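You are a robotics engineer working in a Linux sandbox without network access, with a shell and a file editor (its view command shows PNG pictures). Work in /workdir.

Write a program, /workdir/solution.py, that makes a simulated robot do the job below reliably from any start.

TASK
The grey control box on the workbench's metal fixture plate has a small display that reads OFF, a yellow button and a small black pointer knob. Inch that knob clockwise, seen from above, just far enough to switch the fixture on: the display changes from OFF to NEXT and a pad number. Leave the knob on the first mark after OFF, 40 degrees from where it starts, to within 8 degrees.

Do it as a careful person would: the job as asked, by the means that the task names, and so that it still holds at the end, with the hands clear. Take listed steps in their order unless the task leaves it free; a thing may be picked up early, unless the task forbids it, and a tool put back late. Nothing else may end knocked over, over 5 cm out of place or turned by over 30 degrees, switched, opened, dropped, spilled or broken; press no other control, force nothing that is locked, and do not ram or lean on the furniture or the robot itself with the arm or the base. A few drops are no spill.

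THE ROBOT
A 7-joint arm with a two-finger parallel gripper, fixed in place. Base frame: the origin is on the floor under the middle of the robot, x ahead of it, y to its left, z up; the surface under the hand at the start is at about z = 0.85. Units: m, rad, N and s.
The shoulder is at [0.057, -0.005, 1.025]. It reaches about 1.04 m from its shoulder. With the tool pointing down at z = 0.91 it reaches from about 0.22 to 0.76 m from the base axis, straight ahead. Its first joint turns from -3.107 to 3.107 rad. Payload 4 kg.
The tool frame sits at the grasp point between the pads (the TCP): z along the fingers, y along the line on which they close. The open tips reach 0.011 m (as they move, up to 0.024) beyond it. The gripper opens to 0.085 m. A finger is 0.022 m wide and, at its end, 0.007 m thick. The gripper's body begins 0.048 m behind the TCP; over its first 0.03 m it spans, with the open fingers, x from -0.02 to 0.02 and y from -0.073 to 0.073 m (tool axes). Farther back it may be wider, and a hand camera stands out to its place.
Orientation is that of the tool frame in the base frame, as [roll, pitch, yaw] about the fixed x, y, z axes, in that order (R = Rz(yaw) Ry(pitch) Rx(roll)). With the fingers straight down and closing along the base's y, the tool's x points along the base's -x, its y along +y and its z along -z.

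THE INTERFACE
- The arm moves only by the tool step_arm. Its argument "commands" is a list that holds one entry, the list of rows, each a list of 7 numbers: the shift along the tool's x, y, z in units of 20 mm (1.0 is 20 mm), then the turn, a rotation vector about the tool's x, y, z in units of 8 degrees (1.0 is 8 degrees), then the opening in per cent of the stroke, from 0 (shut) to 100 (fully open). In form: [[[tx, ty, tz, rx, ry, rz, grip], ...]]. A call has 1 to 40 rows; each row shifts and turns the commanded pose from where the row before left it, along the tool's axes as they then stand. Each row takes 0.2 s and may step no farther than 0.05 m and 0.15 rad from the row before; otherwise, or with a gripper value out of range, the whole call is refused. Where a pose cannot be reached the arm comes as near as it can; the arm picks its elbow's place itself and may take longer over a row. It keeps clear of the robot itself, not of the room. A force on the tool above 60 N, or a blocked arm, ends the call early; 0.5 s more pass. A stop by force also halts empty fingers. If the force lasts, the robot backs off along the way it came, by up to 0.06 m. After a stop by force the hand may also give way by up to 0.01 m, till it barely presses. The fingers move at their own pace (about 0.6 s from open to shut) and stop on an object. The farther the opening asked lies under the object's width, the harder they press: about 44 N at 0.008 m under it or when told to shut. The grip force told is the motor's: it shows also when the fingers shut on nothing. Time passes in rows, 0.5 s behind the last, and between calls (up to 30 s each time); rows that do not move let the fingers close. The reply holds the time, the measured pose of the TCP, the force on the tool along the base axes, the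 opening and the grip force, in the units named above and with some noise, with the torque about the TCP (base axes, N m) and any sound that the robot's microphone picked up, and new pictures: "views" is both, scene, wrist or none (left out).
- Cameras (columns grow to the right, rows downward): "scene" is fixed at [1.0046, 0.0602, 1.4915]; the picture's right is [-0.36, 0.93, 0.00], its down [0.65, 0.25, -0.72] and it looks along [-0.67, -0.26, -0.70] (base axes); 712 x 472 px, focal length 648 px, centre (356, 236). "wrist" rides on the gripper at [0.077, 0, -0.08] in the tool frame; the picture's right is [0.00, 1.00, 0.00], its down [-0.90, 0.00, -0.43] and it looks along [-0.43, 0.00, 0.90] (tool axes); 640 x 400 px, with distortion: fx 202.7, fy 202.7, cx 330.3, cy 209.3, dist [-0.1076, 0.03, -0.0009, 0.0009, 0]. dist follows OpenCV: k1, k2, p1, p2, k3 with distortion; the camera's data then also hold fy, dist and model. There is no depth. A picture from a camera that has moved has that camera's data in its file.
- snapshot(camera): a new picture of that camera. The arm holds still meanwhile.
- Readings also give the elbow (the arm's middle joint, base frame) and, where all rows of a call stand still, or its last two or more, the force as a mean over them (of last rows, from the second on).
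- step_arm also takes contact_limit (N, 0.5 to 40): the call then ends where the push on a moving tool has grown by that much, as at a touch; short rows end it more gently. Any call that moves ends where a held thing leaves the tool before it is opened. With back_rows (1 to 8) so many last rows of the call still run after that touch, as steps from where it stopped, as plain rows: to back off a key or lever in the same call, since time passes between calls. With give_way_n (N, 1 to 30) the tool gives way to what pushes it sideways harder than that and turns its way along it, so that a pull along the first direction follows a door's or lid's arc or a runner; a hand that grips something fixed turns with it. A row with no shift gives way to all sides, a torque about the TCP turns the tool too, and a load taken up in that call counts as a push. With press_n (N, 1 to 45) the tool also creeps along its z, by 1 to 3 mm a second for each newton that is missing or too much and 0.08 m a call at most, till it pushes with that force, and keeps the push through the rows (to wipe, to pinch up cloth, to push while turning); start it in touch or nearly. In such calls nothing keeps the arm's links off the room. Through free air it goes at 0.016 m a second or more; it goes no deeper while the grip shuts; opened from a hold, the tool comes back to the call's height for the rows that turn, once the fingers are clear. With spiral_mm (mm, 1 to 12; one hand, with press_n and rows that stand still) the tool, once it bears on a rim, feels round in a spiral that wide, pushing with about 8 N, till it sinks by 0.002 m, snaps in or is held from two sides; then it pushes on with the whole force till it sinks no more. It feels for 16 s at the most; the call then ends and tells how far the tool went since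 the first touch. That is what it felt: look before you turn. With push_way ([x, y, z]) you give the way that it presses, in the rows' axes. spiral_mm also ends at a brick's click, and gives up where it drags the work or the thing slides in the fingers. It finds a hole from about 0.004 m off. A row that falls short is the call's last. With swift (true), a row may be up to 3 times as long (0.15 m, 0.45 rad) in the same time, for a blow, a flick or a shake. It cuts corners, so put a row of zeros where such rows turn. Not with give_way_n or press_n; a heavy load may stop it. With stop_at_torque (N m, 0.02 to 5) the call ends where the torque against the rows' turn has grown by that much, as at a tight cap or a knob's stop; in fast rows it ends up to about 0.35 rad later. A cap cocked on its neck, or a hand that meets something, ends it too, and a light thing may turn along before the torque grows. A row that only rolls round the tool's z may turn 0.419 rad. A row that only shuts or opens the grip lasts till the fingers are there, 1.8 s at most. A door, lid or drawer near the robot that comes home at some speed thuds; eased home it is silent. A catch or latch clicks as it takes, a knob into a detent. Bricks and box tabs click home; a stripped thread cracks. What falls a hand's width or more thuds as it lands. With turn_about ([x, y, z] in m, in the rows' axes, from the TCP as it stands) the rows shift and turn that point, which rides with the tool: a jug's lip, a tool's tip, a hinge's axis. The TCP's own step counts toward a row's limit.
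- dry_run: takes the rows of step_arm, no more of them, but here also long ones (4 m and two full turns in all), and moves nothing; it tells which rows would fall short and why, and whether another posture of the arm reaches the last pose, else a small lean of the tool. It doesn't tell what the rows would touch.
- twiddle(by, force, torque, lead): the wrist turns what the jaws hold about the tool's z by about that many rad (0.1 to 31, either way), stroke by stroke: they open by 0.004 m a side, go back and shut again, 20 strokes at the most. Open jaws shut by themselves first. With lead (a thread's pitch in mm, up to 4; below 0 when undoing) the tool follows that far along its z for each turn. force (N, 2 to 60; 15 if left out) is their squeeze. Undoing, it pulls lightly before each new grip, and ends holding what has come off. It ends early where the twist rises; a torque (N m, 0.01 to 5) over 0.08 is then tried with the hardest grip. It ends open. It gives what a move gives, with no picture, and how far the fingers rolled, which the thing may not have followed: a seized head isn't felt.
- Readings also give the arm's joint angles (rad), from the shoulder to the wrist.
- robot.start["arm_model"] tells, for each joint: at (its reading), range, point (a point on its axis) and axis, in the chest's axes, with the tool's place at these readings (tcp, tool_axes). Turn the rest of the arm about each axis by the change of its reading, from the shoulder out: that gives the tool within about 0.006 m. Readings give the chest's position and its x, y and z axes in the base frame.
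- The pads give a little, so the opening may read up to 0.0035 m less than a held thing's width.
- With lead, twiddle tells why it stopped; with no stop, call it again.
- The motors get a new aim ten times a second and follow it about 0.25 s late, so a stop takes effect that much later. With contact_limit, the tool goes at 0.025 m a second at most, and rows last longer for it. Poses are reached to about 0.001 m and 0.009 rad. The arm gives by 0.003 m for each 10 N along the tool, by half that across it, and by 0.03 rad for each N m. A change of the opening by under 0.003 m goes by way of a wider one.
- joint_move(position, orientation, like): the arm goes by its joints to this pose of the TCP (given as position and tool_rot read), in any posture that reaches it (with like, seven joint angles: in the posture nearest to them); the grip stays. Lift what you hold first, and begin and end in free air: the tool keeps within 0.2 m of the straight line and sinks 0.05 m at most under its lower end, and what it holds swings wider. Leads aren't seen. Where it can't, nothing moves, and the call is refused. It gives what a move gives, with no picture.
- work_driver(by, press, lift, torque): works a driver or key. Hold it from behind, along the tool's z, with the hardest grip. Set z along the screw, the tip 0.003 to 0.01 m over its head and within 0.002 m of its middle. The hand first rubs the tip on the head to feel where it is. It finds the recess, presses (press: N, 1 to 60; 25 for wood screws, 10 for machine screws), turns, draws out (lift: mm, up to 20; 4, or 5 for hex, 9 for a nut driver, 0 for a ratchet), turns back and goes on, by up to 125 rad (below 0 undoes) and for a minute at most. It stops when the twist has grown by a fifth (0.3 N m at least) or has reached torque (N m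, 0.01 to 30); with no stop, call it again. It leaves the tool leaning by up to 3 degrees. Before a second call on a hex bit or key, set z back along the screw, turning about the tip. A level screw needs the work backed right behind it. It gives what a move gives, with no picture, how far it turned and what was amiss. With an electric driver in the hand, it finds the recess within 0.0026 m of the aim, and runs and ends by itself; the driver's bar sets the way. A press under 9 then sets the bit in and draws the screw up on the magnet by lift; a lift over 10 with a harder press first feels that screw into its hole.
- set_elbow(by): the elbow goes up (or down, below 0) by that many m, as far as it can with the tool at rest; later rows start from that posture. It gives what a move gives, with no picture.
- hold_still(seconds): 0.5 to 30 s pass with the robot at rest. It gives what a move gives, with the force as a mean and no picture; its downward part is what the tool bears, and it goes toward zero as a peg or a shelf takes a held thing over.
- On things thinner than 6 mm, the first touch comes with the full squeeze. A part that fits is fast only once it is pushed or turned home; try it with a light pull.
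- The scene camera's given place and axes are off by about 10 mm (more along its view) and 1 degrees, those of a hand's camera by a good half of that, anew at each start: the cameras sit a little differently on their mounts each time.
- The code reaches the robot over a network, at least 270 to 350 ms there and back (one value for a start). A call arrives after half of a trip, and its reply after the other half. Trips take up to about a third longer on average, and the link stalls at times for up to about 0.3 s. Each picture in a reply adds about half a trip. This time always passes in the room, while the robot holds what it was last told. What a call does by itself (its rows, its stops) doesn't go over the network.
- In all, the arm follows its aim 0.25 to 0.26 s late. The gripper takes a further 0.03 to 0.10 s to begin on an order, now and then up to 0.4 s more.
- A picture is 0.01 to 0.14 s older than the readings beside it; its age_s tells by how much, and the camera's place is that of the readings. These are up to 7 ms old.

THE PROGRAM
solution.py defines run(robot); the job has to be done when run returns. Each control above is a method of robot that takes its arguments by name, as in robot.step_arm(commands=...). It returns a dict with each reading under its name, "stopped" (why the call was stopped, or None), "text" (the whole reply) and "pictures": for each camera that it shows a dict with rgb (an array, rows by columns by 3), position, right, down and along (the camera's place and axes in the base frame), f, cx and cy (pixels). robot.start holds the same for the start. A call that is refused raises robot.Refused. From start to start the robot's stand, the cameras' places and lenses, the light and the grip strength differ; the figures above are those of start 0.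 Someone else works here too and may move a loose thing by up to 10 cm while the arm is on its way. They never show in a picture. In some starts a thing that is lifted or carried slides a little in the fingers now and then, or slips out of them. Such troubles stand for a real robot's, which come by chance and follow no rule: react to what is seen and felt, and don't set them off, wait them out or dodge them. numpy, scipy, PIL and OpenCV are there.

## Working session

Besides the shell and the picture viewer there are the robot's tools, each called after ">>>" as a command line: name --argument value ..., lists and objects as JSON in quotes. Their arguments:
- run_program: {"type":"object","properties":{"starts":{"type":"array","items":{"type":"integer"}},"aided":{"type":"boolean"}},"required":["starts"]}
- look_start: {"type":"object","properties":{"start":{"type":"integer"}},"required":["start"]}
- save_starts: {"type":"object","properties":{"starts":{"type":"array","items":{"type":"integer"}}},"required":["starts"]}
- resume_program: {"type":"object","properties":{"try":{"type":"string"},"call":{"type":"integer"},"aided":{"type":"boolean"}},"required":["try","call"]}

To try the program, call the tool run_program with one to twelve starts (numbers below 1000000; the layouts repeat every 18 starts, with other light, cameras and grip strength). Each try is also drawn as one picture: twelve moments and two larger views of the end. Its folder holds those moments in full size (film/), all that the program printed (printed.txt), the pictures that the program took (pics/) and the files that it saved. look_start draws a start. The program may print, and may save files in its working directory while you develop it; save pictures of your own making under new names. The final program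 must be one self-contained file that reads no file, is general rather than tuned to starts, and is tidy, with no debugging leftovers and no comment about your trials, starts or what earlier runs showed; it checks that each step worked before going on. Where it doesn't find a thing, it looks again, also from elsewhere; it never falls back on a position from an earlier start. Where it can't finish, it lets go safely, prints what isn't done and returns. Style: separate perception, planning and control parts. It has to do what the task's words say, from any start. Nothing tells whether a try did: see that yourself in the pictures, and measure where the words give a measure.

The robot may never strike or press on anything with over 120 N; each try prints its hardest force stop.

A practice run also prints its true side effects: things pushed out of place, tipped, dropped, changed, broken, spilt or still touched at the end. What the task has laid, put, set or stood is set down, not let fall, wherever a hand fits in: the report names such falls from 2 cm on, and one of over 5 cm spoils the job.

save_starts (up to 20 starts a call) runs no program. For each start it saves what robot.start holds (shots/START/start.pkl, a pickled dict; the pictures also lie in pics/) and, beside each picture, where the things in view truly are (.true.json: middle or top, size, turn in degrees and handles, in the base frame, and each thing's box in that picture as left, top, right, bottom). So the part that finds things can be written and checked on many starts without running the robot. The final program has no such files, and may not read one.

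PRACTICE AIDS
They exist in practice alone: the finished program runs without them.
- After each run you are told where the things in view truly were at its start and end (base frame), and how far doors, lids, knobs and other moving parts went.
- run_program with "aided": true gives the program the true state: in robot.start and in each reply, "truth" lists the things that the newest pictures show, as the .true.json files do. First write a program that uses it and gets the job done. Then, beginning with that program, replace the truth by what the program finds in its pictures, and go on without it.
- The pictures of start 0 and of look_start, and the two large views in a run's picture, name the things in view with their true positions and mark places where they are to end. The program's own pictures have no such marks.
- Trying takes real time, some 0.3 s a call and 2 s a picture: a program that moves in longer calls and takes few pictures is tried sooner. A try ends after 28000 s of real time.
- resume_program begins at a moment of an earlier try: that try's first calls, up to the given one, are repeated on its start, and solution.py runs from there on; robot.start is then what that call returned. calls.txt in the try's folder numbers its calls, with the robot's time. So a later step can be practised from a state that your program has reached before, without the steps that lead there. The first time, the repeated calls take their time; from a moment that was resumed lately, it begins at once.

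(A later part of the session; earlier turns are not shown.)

View /workdir/pics/m_scene0.png

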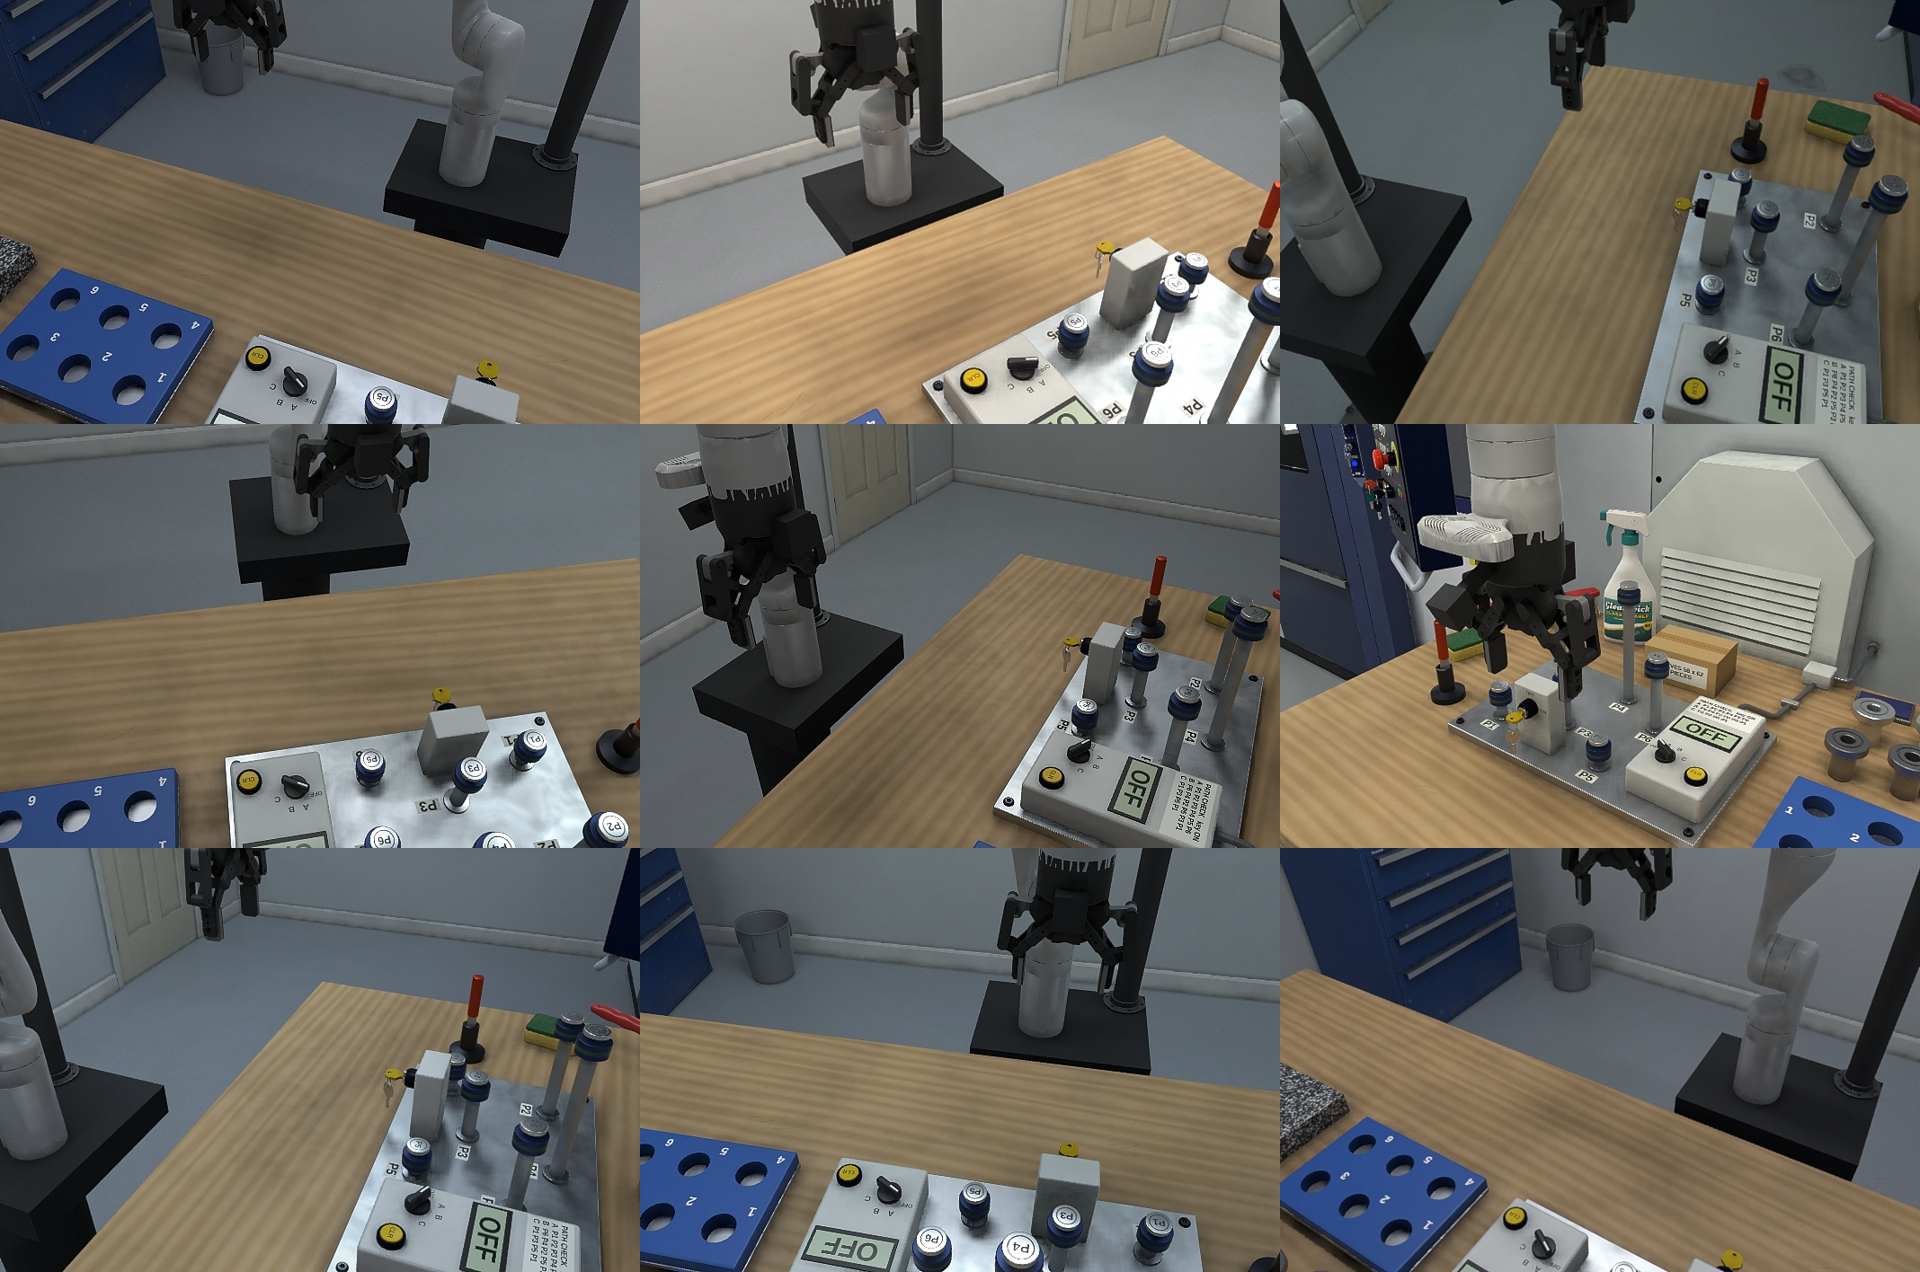

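View /workdir/pics/m_wrist0.png

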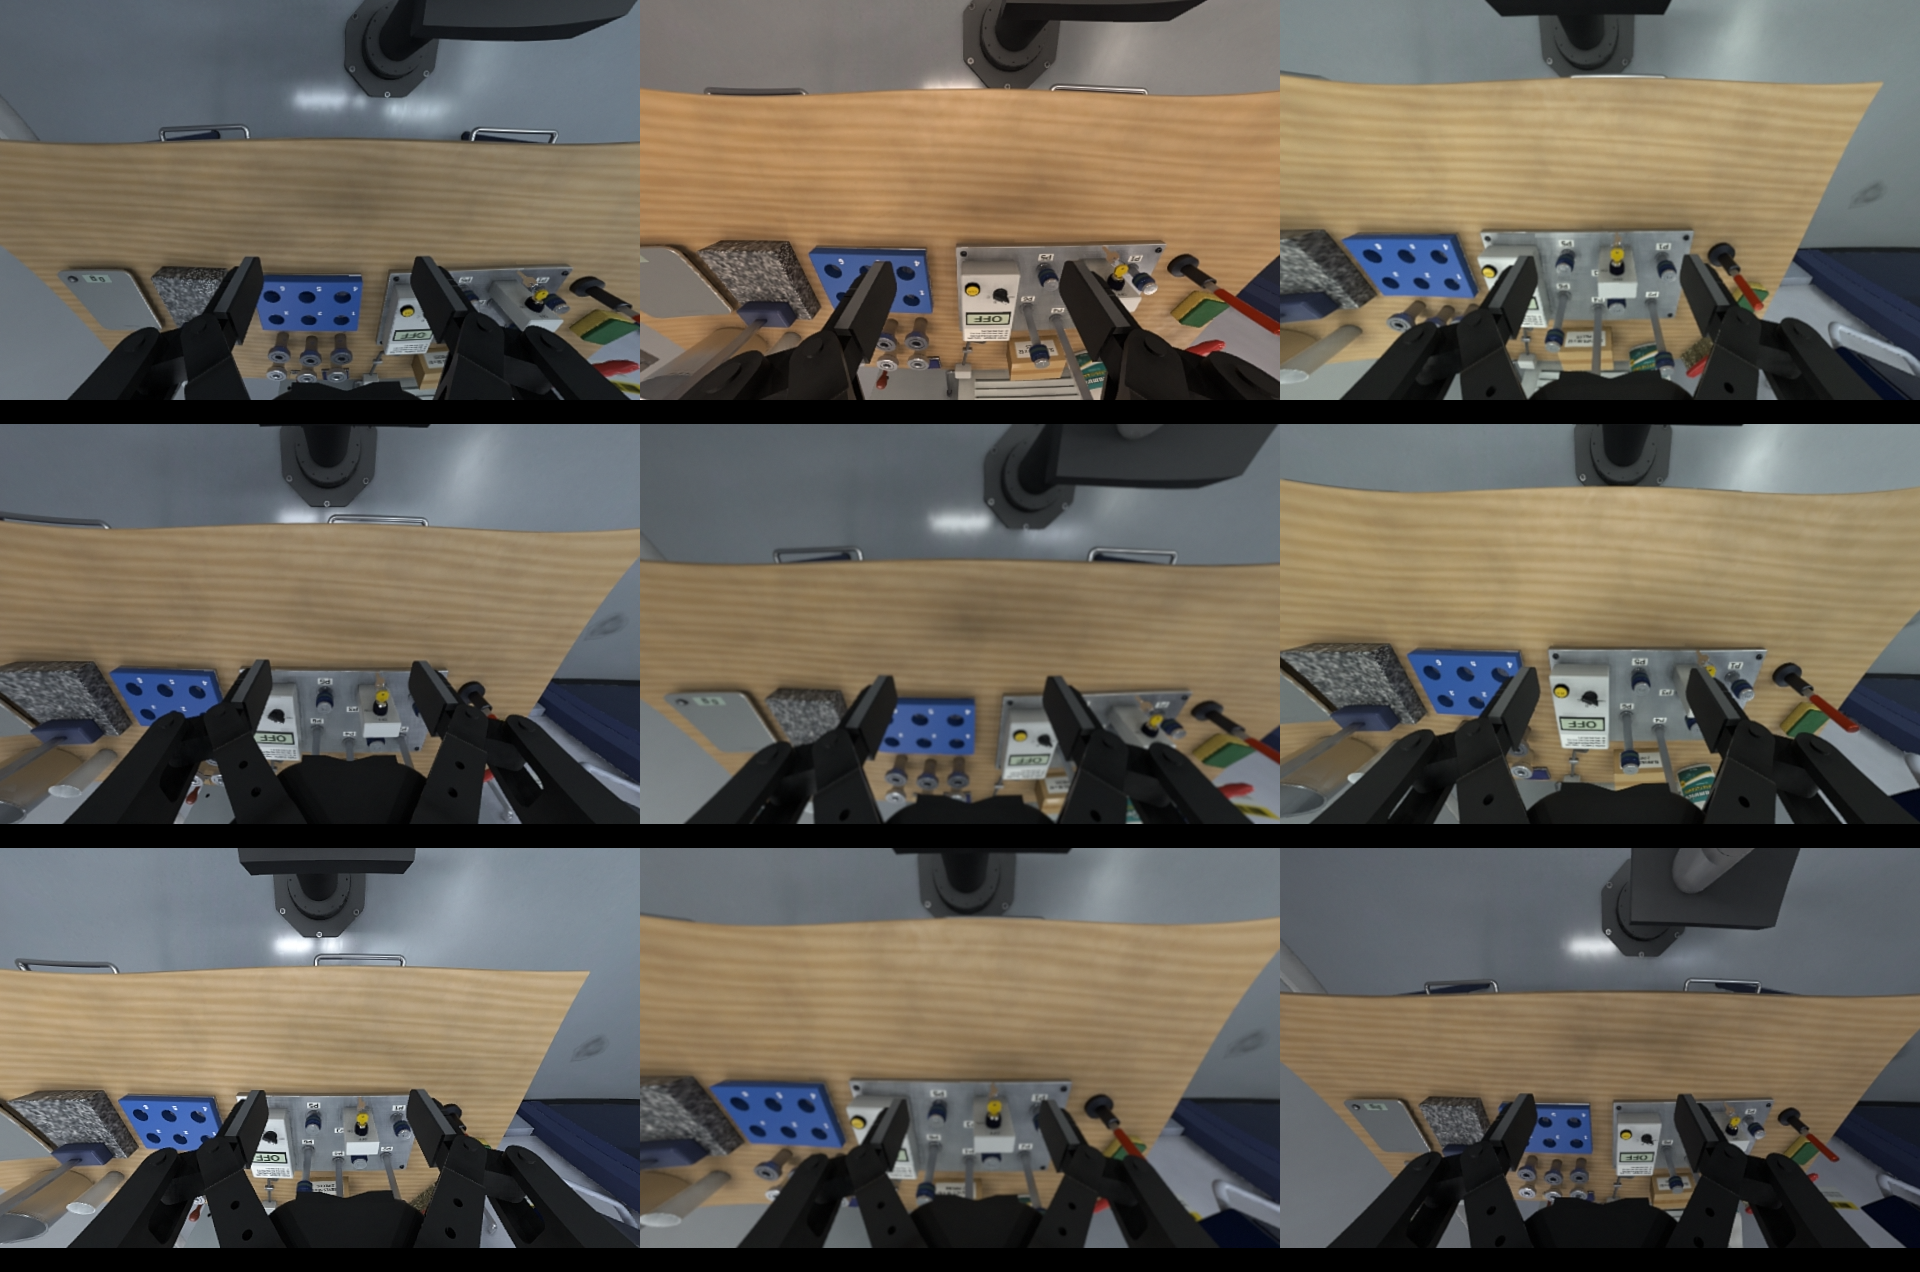

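View /workdir/pics/m_scene1.png

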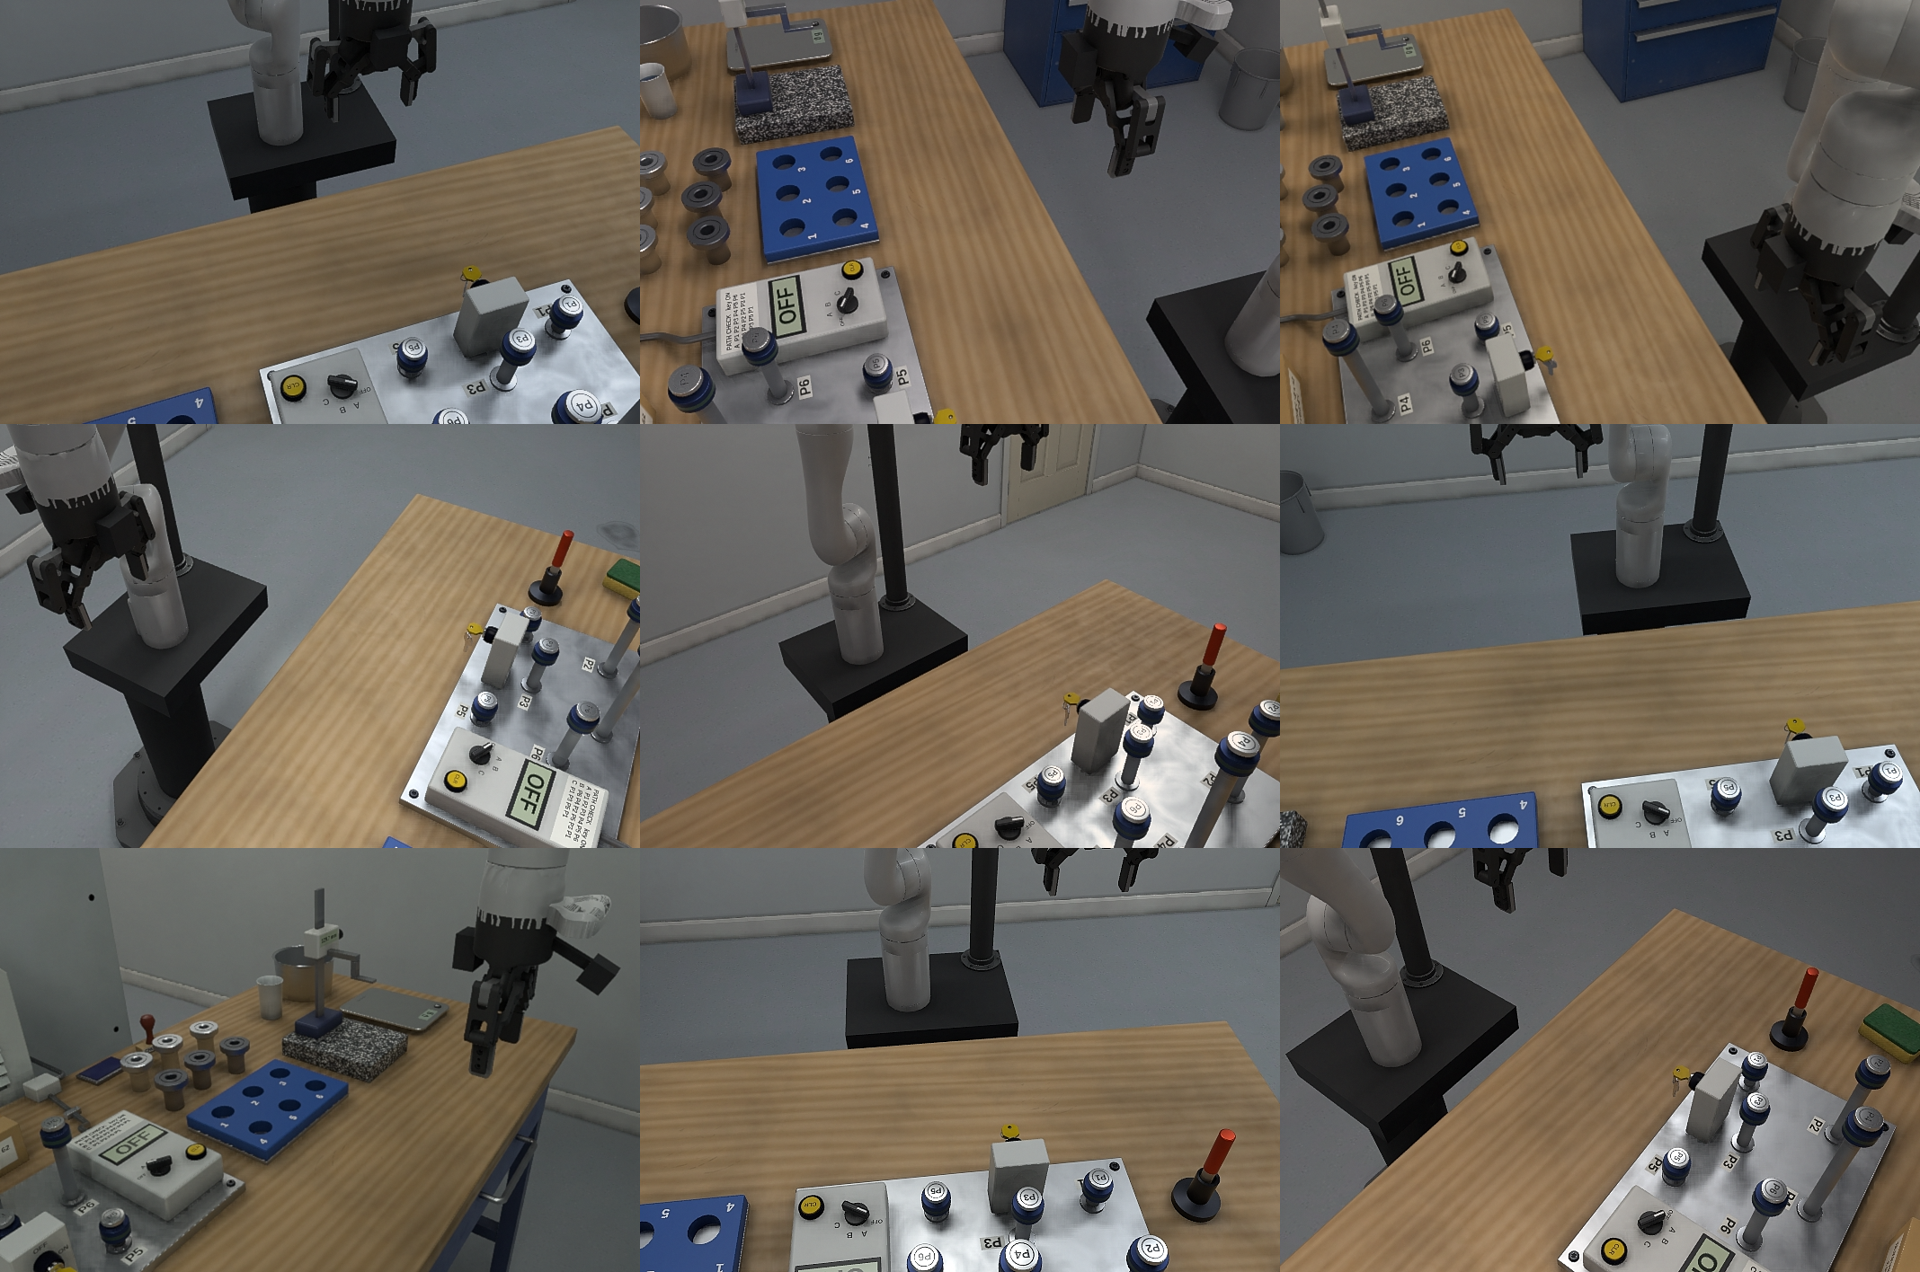

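View /workdir/pics/m_wrist1.png

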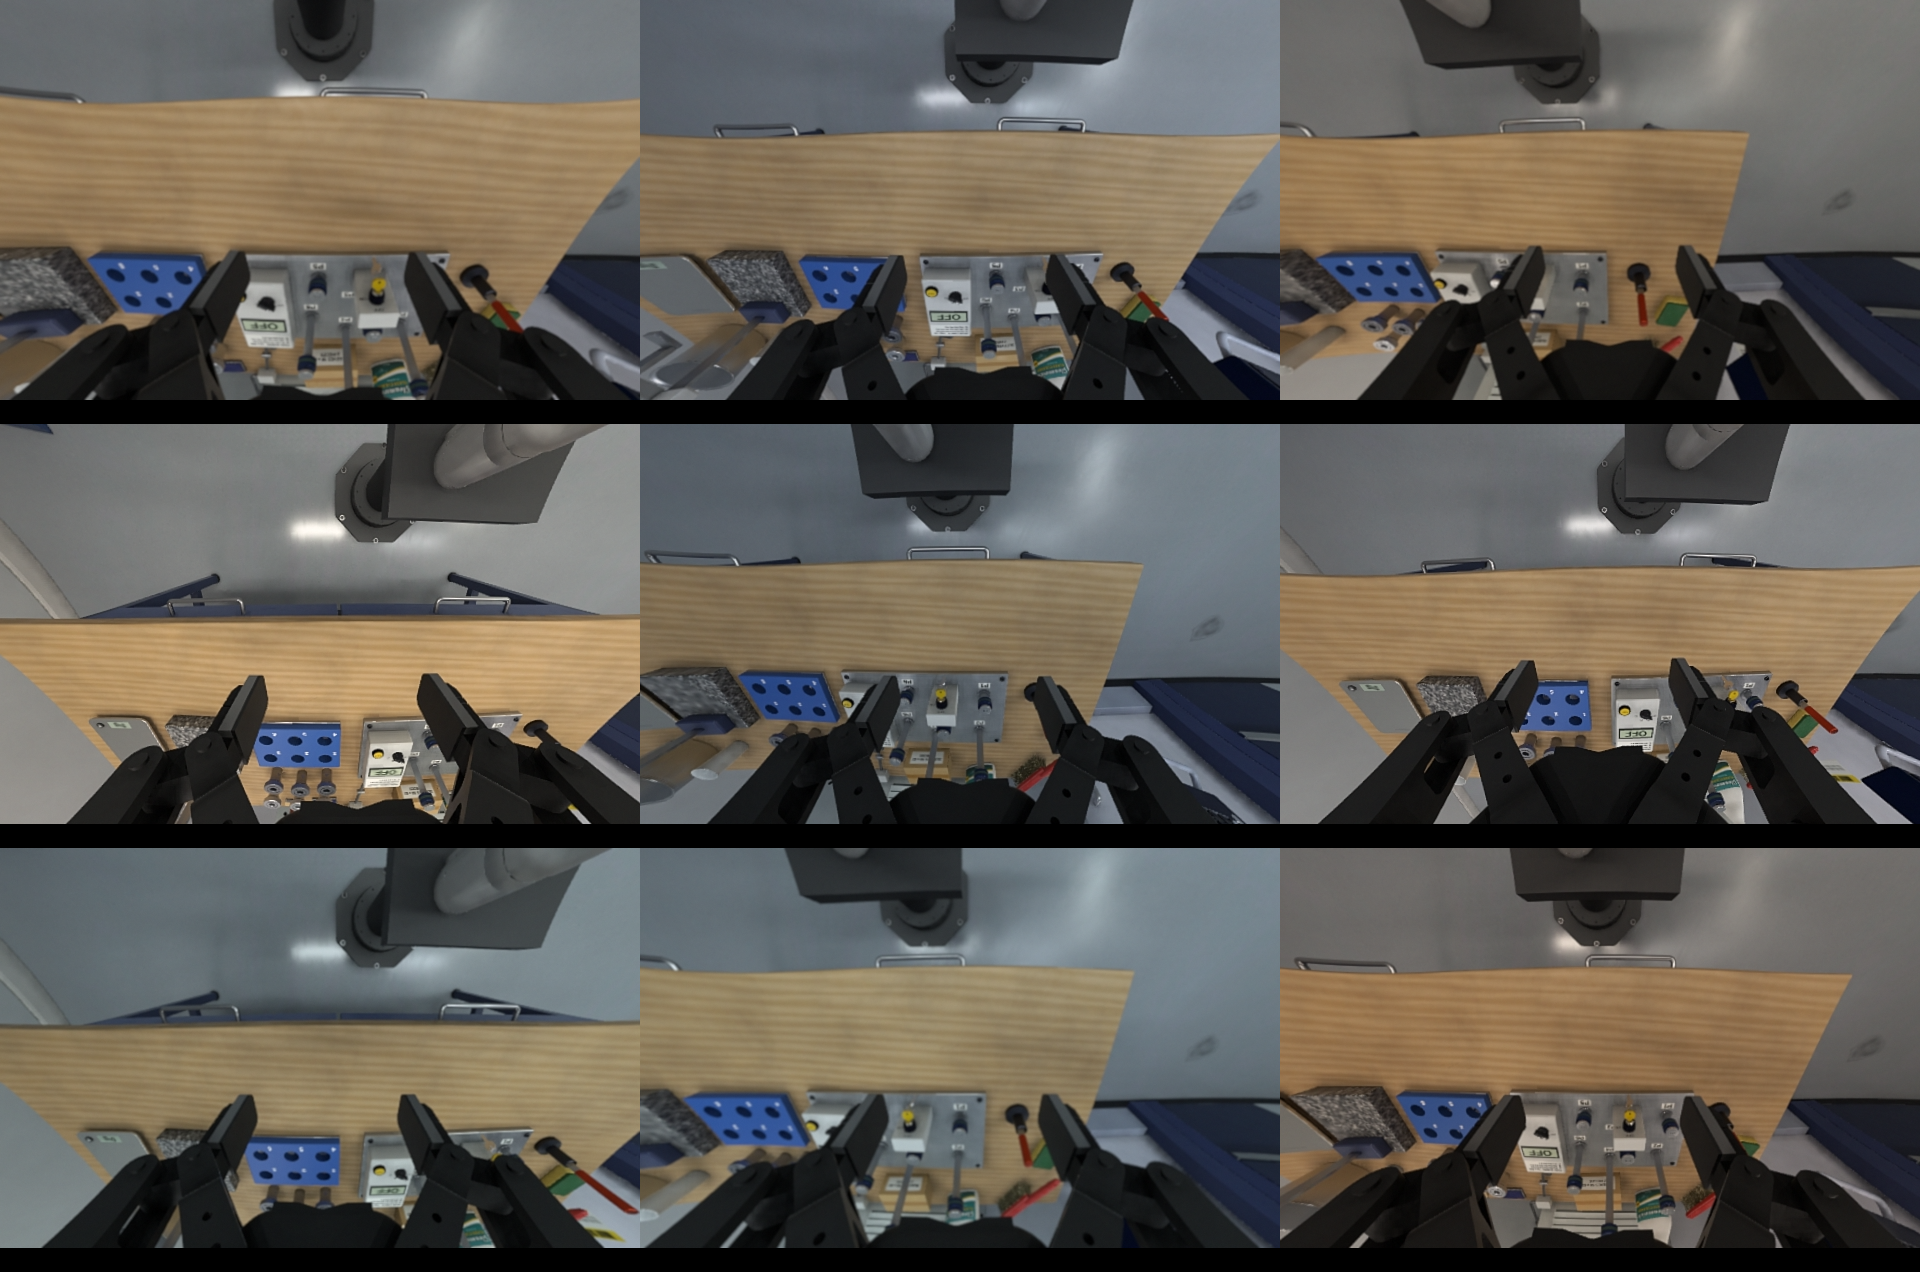

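```bash
cd /workdir; python3 - <<'E'
import json,glob,pickle,numpy as np
from PIL import Image
from scipy.spatial.transform import Rotation as Ro
W=Image.new('RGB',(300*6,300*3))
for s in range(18):
    d=pickle.load(open(f'shots/{s}/start.pkl','rb'))
    t=json.load(open(f'shots/{s}/pics/000_scene.true.json'))['things'][0]
    b=t['box'];cx=(b[0]+b[2])//2;cy=(b[1]+b[3])//2
    im=Image.fromarray(d['pictures']['scene']['rgb']).crop((cx-37,cy-37,cx+38,cy+38)).resize((300,300),Image.BICUBIC)
    W.paste(im,(300*(s%6),300*(s//6)))
    w=d['pictures']['wrist'];R=Ro.from_euler('xyz',d['tool_rot']).as_matrix()
    print(s,np.round(R.T@(w['position']-np.array(d['position'])),4),np.round(R.T@w['along'],3),np.round(R.T@w['right'],3),w['f'],w['cx'],w['cy'],w['dist'],d['pictures']['scene']['f'],d['joint angles'], d['chest position'])
W.save('pics/knobs.png')
Image.open('shots/5/pics/000_scene.png').resize((1424,944),Image.BICUBIC).save('pics/s5.png')
E
```

```text
0 [ 0.0773 -0.0004 -0.0804] [-0.429 -0.001  0.903] [-0.001  1.     0.001] 202.7 330.3 209.3 [-0.1076  0.03   -0.0009  0.0009  0.    ] 648.4 [-0.489, 0.34, 0.349, 1.23, -0.115, 1.59, -2.325] [-0.0001, 0.0001, 1.0249]
1 [ 0.0771  0.0003 -0.08  ] [-0.432 -0.002  0.902] [-0.002  1.     0.001] 202.7 330.3 209.3 [-0.1076  0.03   -0.0009  0.0009  0.    ] 648.4 [-0.106, 0.227, 0.503, 1.388, -0.108, 1.555, -2.541] [-0.0, -0.0002, 1.0249]
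2 [ 0.0769  0.0005 -0.0799] [-0.429 -0.     0.903] [-0.001  1.    -0.   ] 202.7 330.3 209.3 [-0.1076  0.03   -0.0009  0.0009  0.    ] 648.4 [-0.527, 0.419, -1.211, 1.33, 0.393, 1.649, 2.52] [-0.0, 0.0001, 1.0249]
3 [ 0.077   0.0004 -0.0803] [-0.429  0.     0.903] [-0.001  1.    -0.   ] 202.7 330.3 209.3 [-0.1076  0.03   -0.0009  0.0009  0.    ] 648.4 [-0.71, 0.417, -1.204, 1.381, 0.387, 1.6, 2.691] [0.0001, 0.0, 1.0248]
4 [ 0.0768  0.0005 -0.0805] [-0.431  0.001  0.903] [-0.001  1.    -0.001] 202.7 330.3 209.3 [-0.1076  0.03   -0.0009  0.0009  0.    ] 648.4 [-0.468, 0.246, 0.422, 1.386, -0.099, 1.531, -2.26] [0.0001, 0.0001, 1.0246]
5 [ 0.0772 -0.0006 -0.0805] [-0.432  0.     0.902] [ 0.  1. -0.] 202.7 330.3 209.3 [-0.1076  0.03   -0.0009  0.0009  0.    ] 648.4 [0.82, 0.565, 1.667, 1.414, -0.572, 1.754, -2.395] [-0.0001, -0.0, 1.025]
6 [ 0.0769  0.0003 -0.08  ] [-0.431 -0.     0.903] [-0.001  1.    -0.   ] 202.7 330.3 209.3 [-0.1076  0.03   -0.0009  0.0009  0.    ] 648.4 [2.283, -0.548, 1.436, 1.386, 0.559, 1.799, 2.414] [0.0, 0.0, 1.0247]
7 [ 0.0752 -0.0002 -0.0771] [-0.432 -0.     0.902] [0.001 1.    0.001] 202.7 330.3 209.3 [-0.1076  0.03   -0.0009  0.0009  0.    ] 648.4 [-0.695, 0.393, -1.129, 1.426, 0.354, 1.543, 2.726] [-0.0001, -0.0, 1.0248]
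8 [ 0.0773  0.0006 -0.0804] [-0.43  -0.     0.903] [-0.  1. -0.] 202.7 330.3 209.3 [-0.1076  0.03   -0.0009  0.0009  0.    ] 616.0 [-0.035, 0.026, 0.585, 1.37, -0.014, 1.751, -2.524] [-0.0, 0.0002, 1.0248]
9 [ 0.0765 -0.0002 -0.0801] [-0.429  0.001  0.903] [ 0.001  1.    -0.   ] 202.7 330.3 209.3 [-0.1076  0.03   -0.0009  0.0009  0.    ] 648.4 [-0.737, 0.466, -1.297, 1.422, 0.449, 1.581, 2.616] [0.0001, 0.0002, 1.0249]
10 [ 0.077  -0.0003 -0.08  ] [-0.432  0.001  0.902] [-0.001  1.    -0.002] 202.7 330.3 209.3 [-0.1076  0.03   -0.0009  0.0009  0.    ] 648.4 [-0.197, 0.009, 0.12, 1.504, -0.002, 1.63, -2.824] [-0.0001, 0.0, 1.0248]
11 [ 0.0769  0.0001 -0.0799] [-0.429  0.001  0.903] [-0.001  1.    -0.001] 202.7 330.3 209.3 [-0.1076  0.03   -0.0009  0.0009  0.    ] 648.4 [0.728, 0.243, -0.023, 1.229, 0.005, 1.669, 2.393] [0.0, -0.0001, 1.0248]
12 [ 0.0774 -0.0003 -0.0797] [-0.43  -0.     0.903] [-0.  1.  0.] 202.7 330.3 209.3 [-0.1076  0.03   -0.0009  0.0009  0.    ] 648.4 [-0.831, 0.045, 0.016, 1.484, 0.0, 1.613, -2.293] [-0.0, 0.0, 1.0248]
13 [ 0.0769 -0.0002 -0.0802] [-0.431 -0.001  0.902] [-0.001  1.     0.   ] 202.7 330.3 209.3 [-0.1076  0.03   -0.0009  0.0009  0.    ] 575.4 [0.393, 0.026, -0.003, 1.36, 0.0, 1.756, 2.745] [-0.0002, 0.0001, 1.0246]
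14 [ 0.0792 -0.     -0.0786] [-0.431 -0.002  0.902] [0.    1.    0.002] 202.7 330.3 209.3 [-0.1076  0.03   -0.0009  0.0009  0.    ] 627.9 [0.003, 0.021, 0.611, 1.395, -0.012, 1.73, -2.536] [-0.0, -0.0001, 1.0247]
15 [ 0.0774  0.0004 -0.0802] [-0.431 -0.001  0.903] [-0.     1.     0.001] 202.7 330.3 209.3 [-0.1076  0.03   -0.0009  0.0009  0.    ] 648.4 [-0.857, 0.047, -0.002, 1.532, 0.0, 1.562, -2.286] [-0.0001, 0.0001, 1.0248]
16 [ 0.0773  0.0002 -0.0801] [-0.43   0.001  0.903] [-0.     1.    -0.001] 202.7 330.3 209.3 [-0.1076  0.03   -0.0009  0.0009  0.    ] 648.4 [0.567, 0.188, -0.07, 1.26, 0.014, 1.695, 2.506] [0.0001, -0.0, 1.0248]
17 [ 0.0767 -0.0004 -0.08  ] [-0.429  0.001  0.904] [ 0.     1.    -0.002] 202.7 330.3 209.3 [-0.1076  0.03   -0.0009  0.0009  0.    ] 648.4 [2.028, -0.38, 1.288, 1.459, 0.374, 1.778, 2.459] [0.0001, -0.0001, 1.0247]
```

View /workdir/pics/knobs.png

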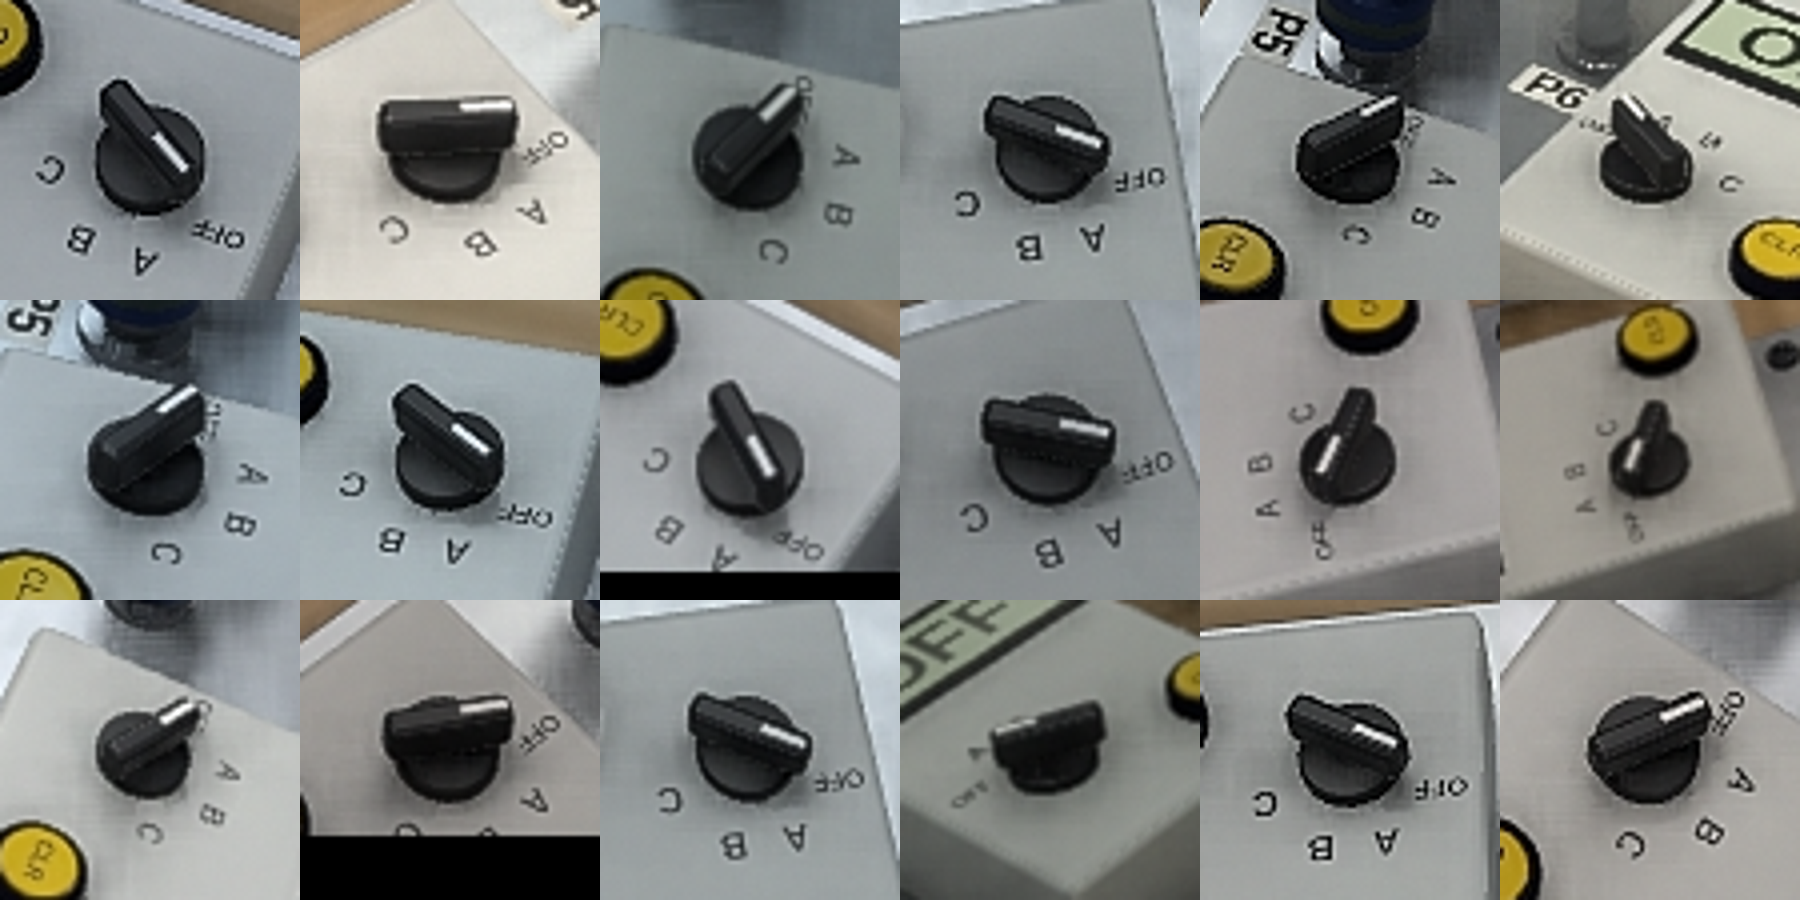

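View /workdir/pics/s5.png

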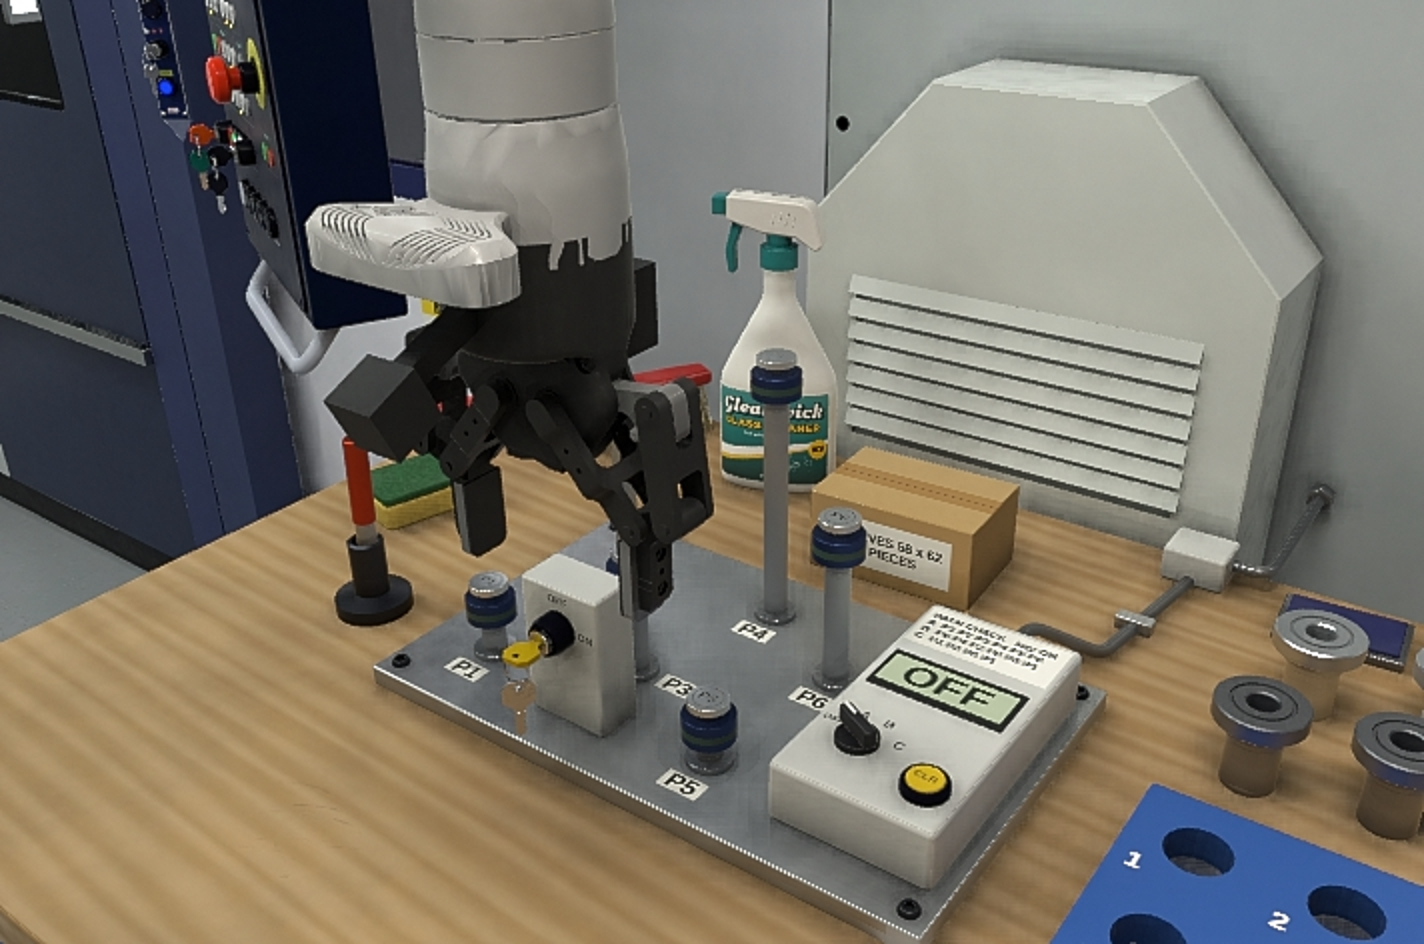

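```bash
cd /workdir; cat > solution.py <<'E'
import numpy as np, pickle
from scipy.spatial.transform import Rotation as Ro

def pose(r):
    return np.array(r['position'],float), Ro.from_euler('xyz', r['tool_rot']).as_matrix()
def down(psi, lean=0, lean_dir=180):
    a=np.radians(psi); x=np.array([np.cos(a),np.sin(a),0]); z=np.array([0,0,-1.])
    R=np.c_[x,np.cross(z,x),z]
    d=np.radians(lean_dir)
    return Ro.from_rotvec(np.radians(lean)*np.array([-np.sin(d),np.cos(d),0])).as_matrix()@R
class Arm:
    def __init__(s,robot):
        s.robot=robot; s.r=robot.start; s.grip=100
    def move(s,p,R,step=0.03,turn=0.12,views='none',settle=2,**kw):
        p0,R0=pose(s.r)
        rv=Ro.from_matrix(R0.T@R).as_rotvec()
        n=int(max(1,np.ceil(np.linalg.norm(p-p0)/step),np.ceil(np.linalg.norm(rv)/turn)))
        rows=[]
        for i in range(n):
            Ri=R0@Ro.from_rotvec(rv*i/n).as_matrix()
            rows.append([*(Ri.T@(p-p0)/n/0.02),*(rv/n/np.radians(8)),s.grip])
        rows+=[[0]*6+[s.grip]]*settle
        rows=[[float(v) for v in r] for r in rows]
        if views!='none': kw['views']=views
        s.r=s.robot.step_arm(commands=[rows],**kw)
        p1,R1=pose(s.r)
        print('move',np.round(p,4),'err',np.round((p1-p)*1000,1),np.round(np.degrees(Ro.from_matrix(R1.T@R).as_rotvec()),2),s.r['stopped'],s.r['force'],s.r['wrist_torque'],s.r['width'],s.r['joint angles'])
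        return s.r
def run(robot):
    t=[x for x in robot.start['truth'] if x['name']=='path selector'] if isinstance(robot.start['truth'],list) else None
    print(robot.start['truth'])
    K=np.array(t[0]['pivot'])+[0,0,0.018]
    arm=Arm(robot); log=[]
    def view(name,dist,psi,lean,ld,off=(0,0,0),views='wrist'):
        R=down(psi,lean,ld); p=K-R[:,2]*dist+off
        r=arm.move(p,R,views=views,settle=3); log.append((name,r))
    view('far',0.19,180,25,180,(-0.04,0,0),'both')
    view('a',0.10,180,25,180)
    view('b',0.09,135,0,180)
    view('c',0.09,185,0,180)
    view('d',0.09,240,20,250)
    view('e',0.06,240,0,180,views='both')
    arm.grip=40
    view('f',0.04,240,0,180,views='both')
    R=down(240)
    r=arm.move(np.r_[K[:2],0.944],R,step=0.004,contact_limit=6,views='both'); log.append(('down',r)); print(r['text'])
    arm.grip=0
    r=arm.move(*pose(arm.r),views='both',settle=6); log.append(('shut',r)); print(r['text'])
    for i in range(8):
        r=robot.step_arm(commands=[[[0,0,0,0,0,2.5/8,0]]*2+[[0]*7]*3]); arm.r=r; print(r['text'])
    arm.grip=40
    r=arm.move(*pose(arm.r),views='both',settle=5); log.append(('open',r)); print(r['text'])
    view('g',0.06,200,0,180,views='both')
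    arm.grip=100
    view('h',0.09,185,0,180)
    view('i',0.10,180,25,180)
    pickle.dump(log,open('log.pkl','wb'))
E
```

```text
(no output)
```

>>> run_program --starts '[0]' --aided true

```text
start 0: the program ran to its end; ended at 52 s after 21 calls; force stops 0; side effects: none; picture: runs/003_start0/film.png
truly, at the start (base frame, m): path selector middle [0.705, -0.085, 0.919], turned to 0.0 degrees (shut 0.0, open 120.0); path clear button middle [0.69, -0.138, 0.916], slid to -0.0 (shut 0.0, open 0.004); parts pallet middle [0.725, -0.35, 0.865], turned -90.0 degrees
truly, at the end (base frame, m): path selector middle [0.705, -0.085, 0.919], turned to 40.1 degrees (shut 0.0, open 120.0); path clear button middle [0.69, -0.138, 0.916], slid to -0.0 (shut 0.0, open 0.004); touch pad five middle [0.685, 0.01, 0.911], slid to -0.0 (shut 0.0, open 0.005); touch pad six middle [0.805, -0.01, 0.991], slid to -0.0 (shut 0.0, open 0.005); fixture key switch middle [0.651, 0.11, 0.941], turned to 90.0 degrees (shut 0.0, open 90.0); fixture key middle [0.637, 0.11, 0.941], turned -3.0 degrees; touch pad three middle [0.735, 0.11, 0.961], slid to -0.0 (shut 0.0, open 0.005); fixture key ring middle [0.621, 0.11, 0.93], turned to 88.7 degrees (shut 0.0, open 360.0); plain spare fixture key middle [0.621, 0.111, 0.909], turned to 0.0 degrees (shut 0.0, open 80.0); touch pad one middle [0.695, 0.21, 0.921], slid to -0.0 (shut 0.0, open 0.005); parts pallet middle [0.725, -0.35, 0.865], turned -90.0 degrees; dull sleeve middle [0.88, -0.27, 0.881], turned -90.0 degrees; touch pad two middle [0.835, 0.2, 1.021], slid to -0.0 (shut 0.0, open 0.005); dull sleeve middle [0.89, -0.35, 0.881], turned -90.0 degrees; parts carton middle [1.0, 0.035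, 0.885], turned -87.0 degrees; dull sleeve middle [0.875, -0.43, 0.881], turned -90.0 degrees
truly, parts that move: path selector turns from 0 (shut) to 120 (open) degrees: 0 at the start, 0 to 40.1 on the way, 40.1 at the end; path clear button slides from 0 (shut) to 4 (open) mm: -0 at the start, -0 to -0 on the way, -0 at the end; touch pad five slides from 0 (shut) to 5 (open) mm: -0 at the start, -0 to -0 on the way, -0 at the end; touch pad six slides from 0 (shut) to 5 (open) mm: -0 at the start, -0 to -0 on the way, -0 at the end; fixture key switch turns from 0 (shut) to 90 (open) degrees: 90 at the start, 90 to 90 on the way, 90 at the end; fixture key ring turns from 0 (shut) to 360 (open) degrees: 88.7 at the start, 88.7 to 88.7 on the way, 88.7 at the end; plain spare fixture key turns from 0 (shut) to 80 (open) degrees: 0 at the start, 0 to 0 on the way, 0 at the end; touch pad three slides from 0 (shut) to 5 (open) mm: -0 at the start, -0 to -0 on the way, -0 at the end
18]
force: [0.7, -3.0, -0.2]
mean force: [1.14, -2.77, 0.12]
wrist_torque: [-0.07, 0.24, -0.02]
width: 0.0087
gripper_force: 43.6
joint angles: [0.211, 1.127, 1.365, 0.742, -1.117, 1.763, -2.087]
elbow: [0.4359, 0.0695, 1.2024]
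joints allow a turn about the tool's z of: [0.873, -5.411]
chest position: [-0.0001, -0.0, 1.0249]
chest axes: [[1.0, 0.0, 0.0], [0.0, 1.0, 0.0001], [0.0, -0.0001, 1.0]]
clock: 40.2
position: [0.7049, -0.0852, 0.9442]
tool_rot: [-3.138, -0.003, -2.703]
force: [-0.1, -1.8, 1.1]
mean force: [0.12, -1.18, 1.99]
wrist_torque: [0.08, -0.21, 0.0]
width: 0.0087
gripper_force: 43.8
joint angles: [0.211, 1.129, 1.367, 0.742, -1.119, 1.765, -2.175]
elbow: [0.437, 0.0691, 1.1981]
joints allow a turn about the tool's z of: [0.873, -5.411]
chest position: [-0.0001, 0.0001, 1.0249]
chest axes: [[1.0, 0.0, 0.0001], [0.0, 1.0, 0.0], [-0.0001, 0.0, 1.0]]
clock: 42.2
position: [0.7049, -0.0851, 0.9443]
tool_rot: [-3.14, -0.002, -2.796]
force: [1.4, 0.0, 4.0]
mean force: [0.42, -0.79, 2.89]
wrist_torque: [-0.14, 0.53, 0.06]
width: 0.0087
gripper_force: 43.6
joint angles: [0.211, 1.129, 1.37, 0.744, -1.122, 1.765, -2.264]
elbow: [0.437, 0.0691, 1.1981]
joints allow a turn about the tool's z of: [0.698, -5.585]
chest position: [-0.0002, 0.0001, 1.0249]
chest axes: [[1.0, 0.0, 0.0001], [0.0, 1.0, 0.0], [-0.0001, 0.0, 1.0]]
heard: click
move [ 0.7049 -0.0851  0.9443] err [-0.1  0.3 -0.7] [0. 0. 0.] None [-0.5, 0.1, 0.4] [0.01, 0.01, 0.02] 0.0333 [0.213, 1.129, 1.368, 0.747, -1.122, 1.761, -2.262]
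clock: 44.5
position: [0.7048, -0.0848, 0.9436]
tool_rot: [-3.14, -0.002, -2.796]
force: [-0.5, 0.1, 0.4]
mean force: [-0.18, -0.36, 0.31]
wrist_torque: [0.01, 0.01, 0.02]
width: 0.0333
gripper_force: 0.1
joint angles: [0.213, 1.129, 1.368, 0.747, -1.122, 1.761, -2.262]
elbow: [0.4384, 0.0683, 1.1977]
joints allow a turn about the tool's z of: [0.698, -5.585]
chest position: [-0.0001, 0.0001, 1.0249]
chest axes: [[1.0, 0.0, 0.0], [0.0, 1.0, 0.0], [0.0, 0.0, 1.0]]
move [ 0.705 -0.085  0.989] err [-0.2  0.9 -1.8] [-0.09 -0.11 -0.2 ] None [0.3, 0.3, -0.4] [0.02, 0.0, -0.02] 0.0333 [0.159, 1.082, 1.349, 0.611, -1.108, 1.847, -2.334]
move [ 0.705 -0.085  1.019] err [-0.1  0.1  0.7] [0.21 0.11 0.36] None [0.0, 0.2, -0.6] [-0.02, 0.02, -0.02] 0.0852 [0.094, 1.058, 1.335, 0.468, -1.131, 1.923, -2.656]
move [ 0.6627 -0.085   1.0196] err [-0.1  0.2  1.4] [ 0.22 -0.02  0.02] None [0.2, 0.3, -0.8] [0.01, 0.01, -0.01] 0.0852 [0.564, 0.867, 1.557, 1.485, -1.225, 1.36, -2.178]
```

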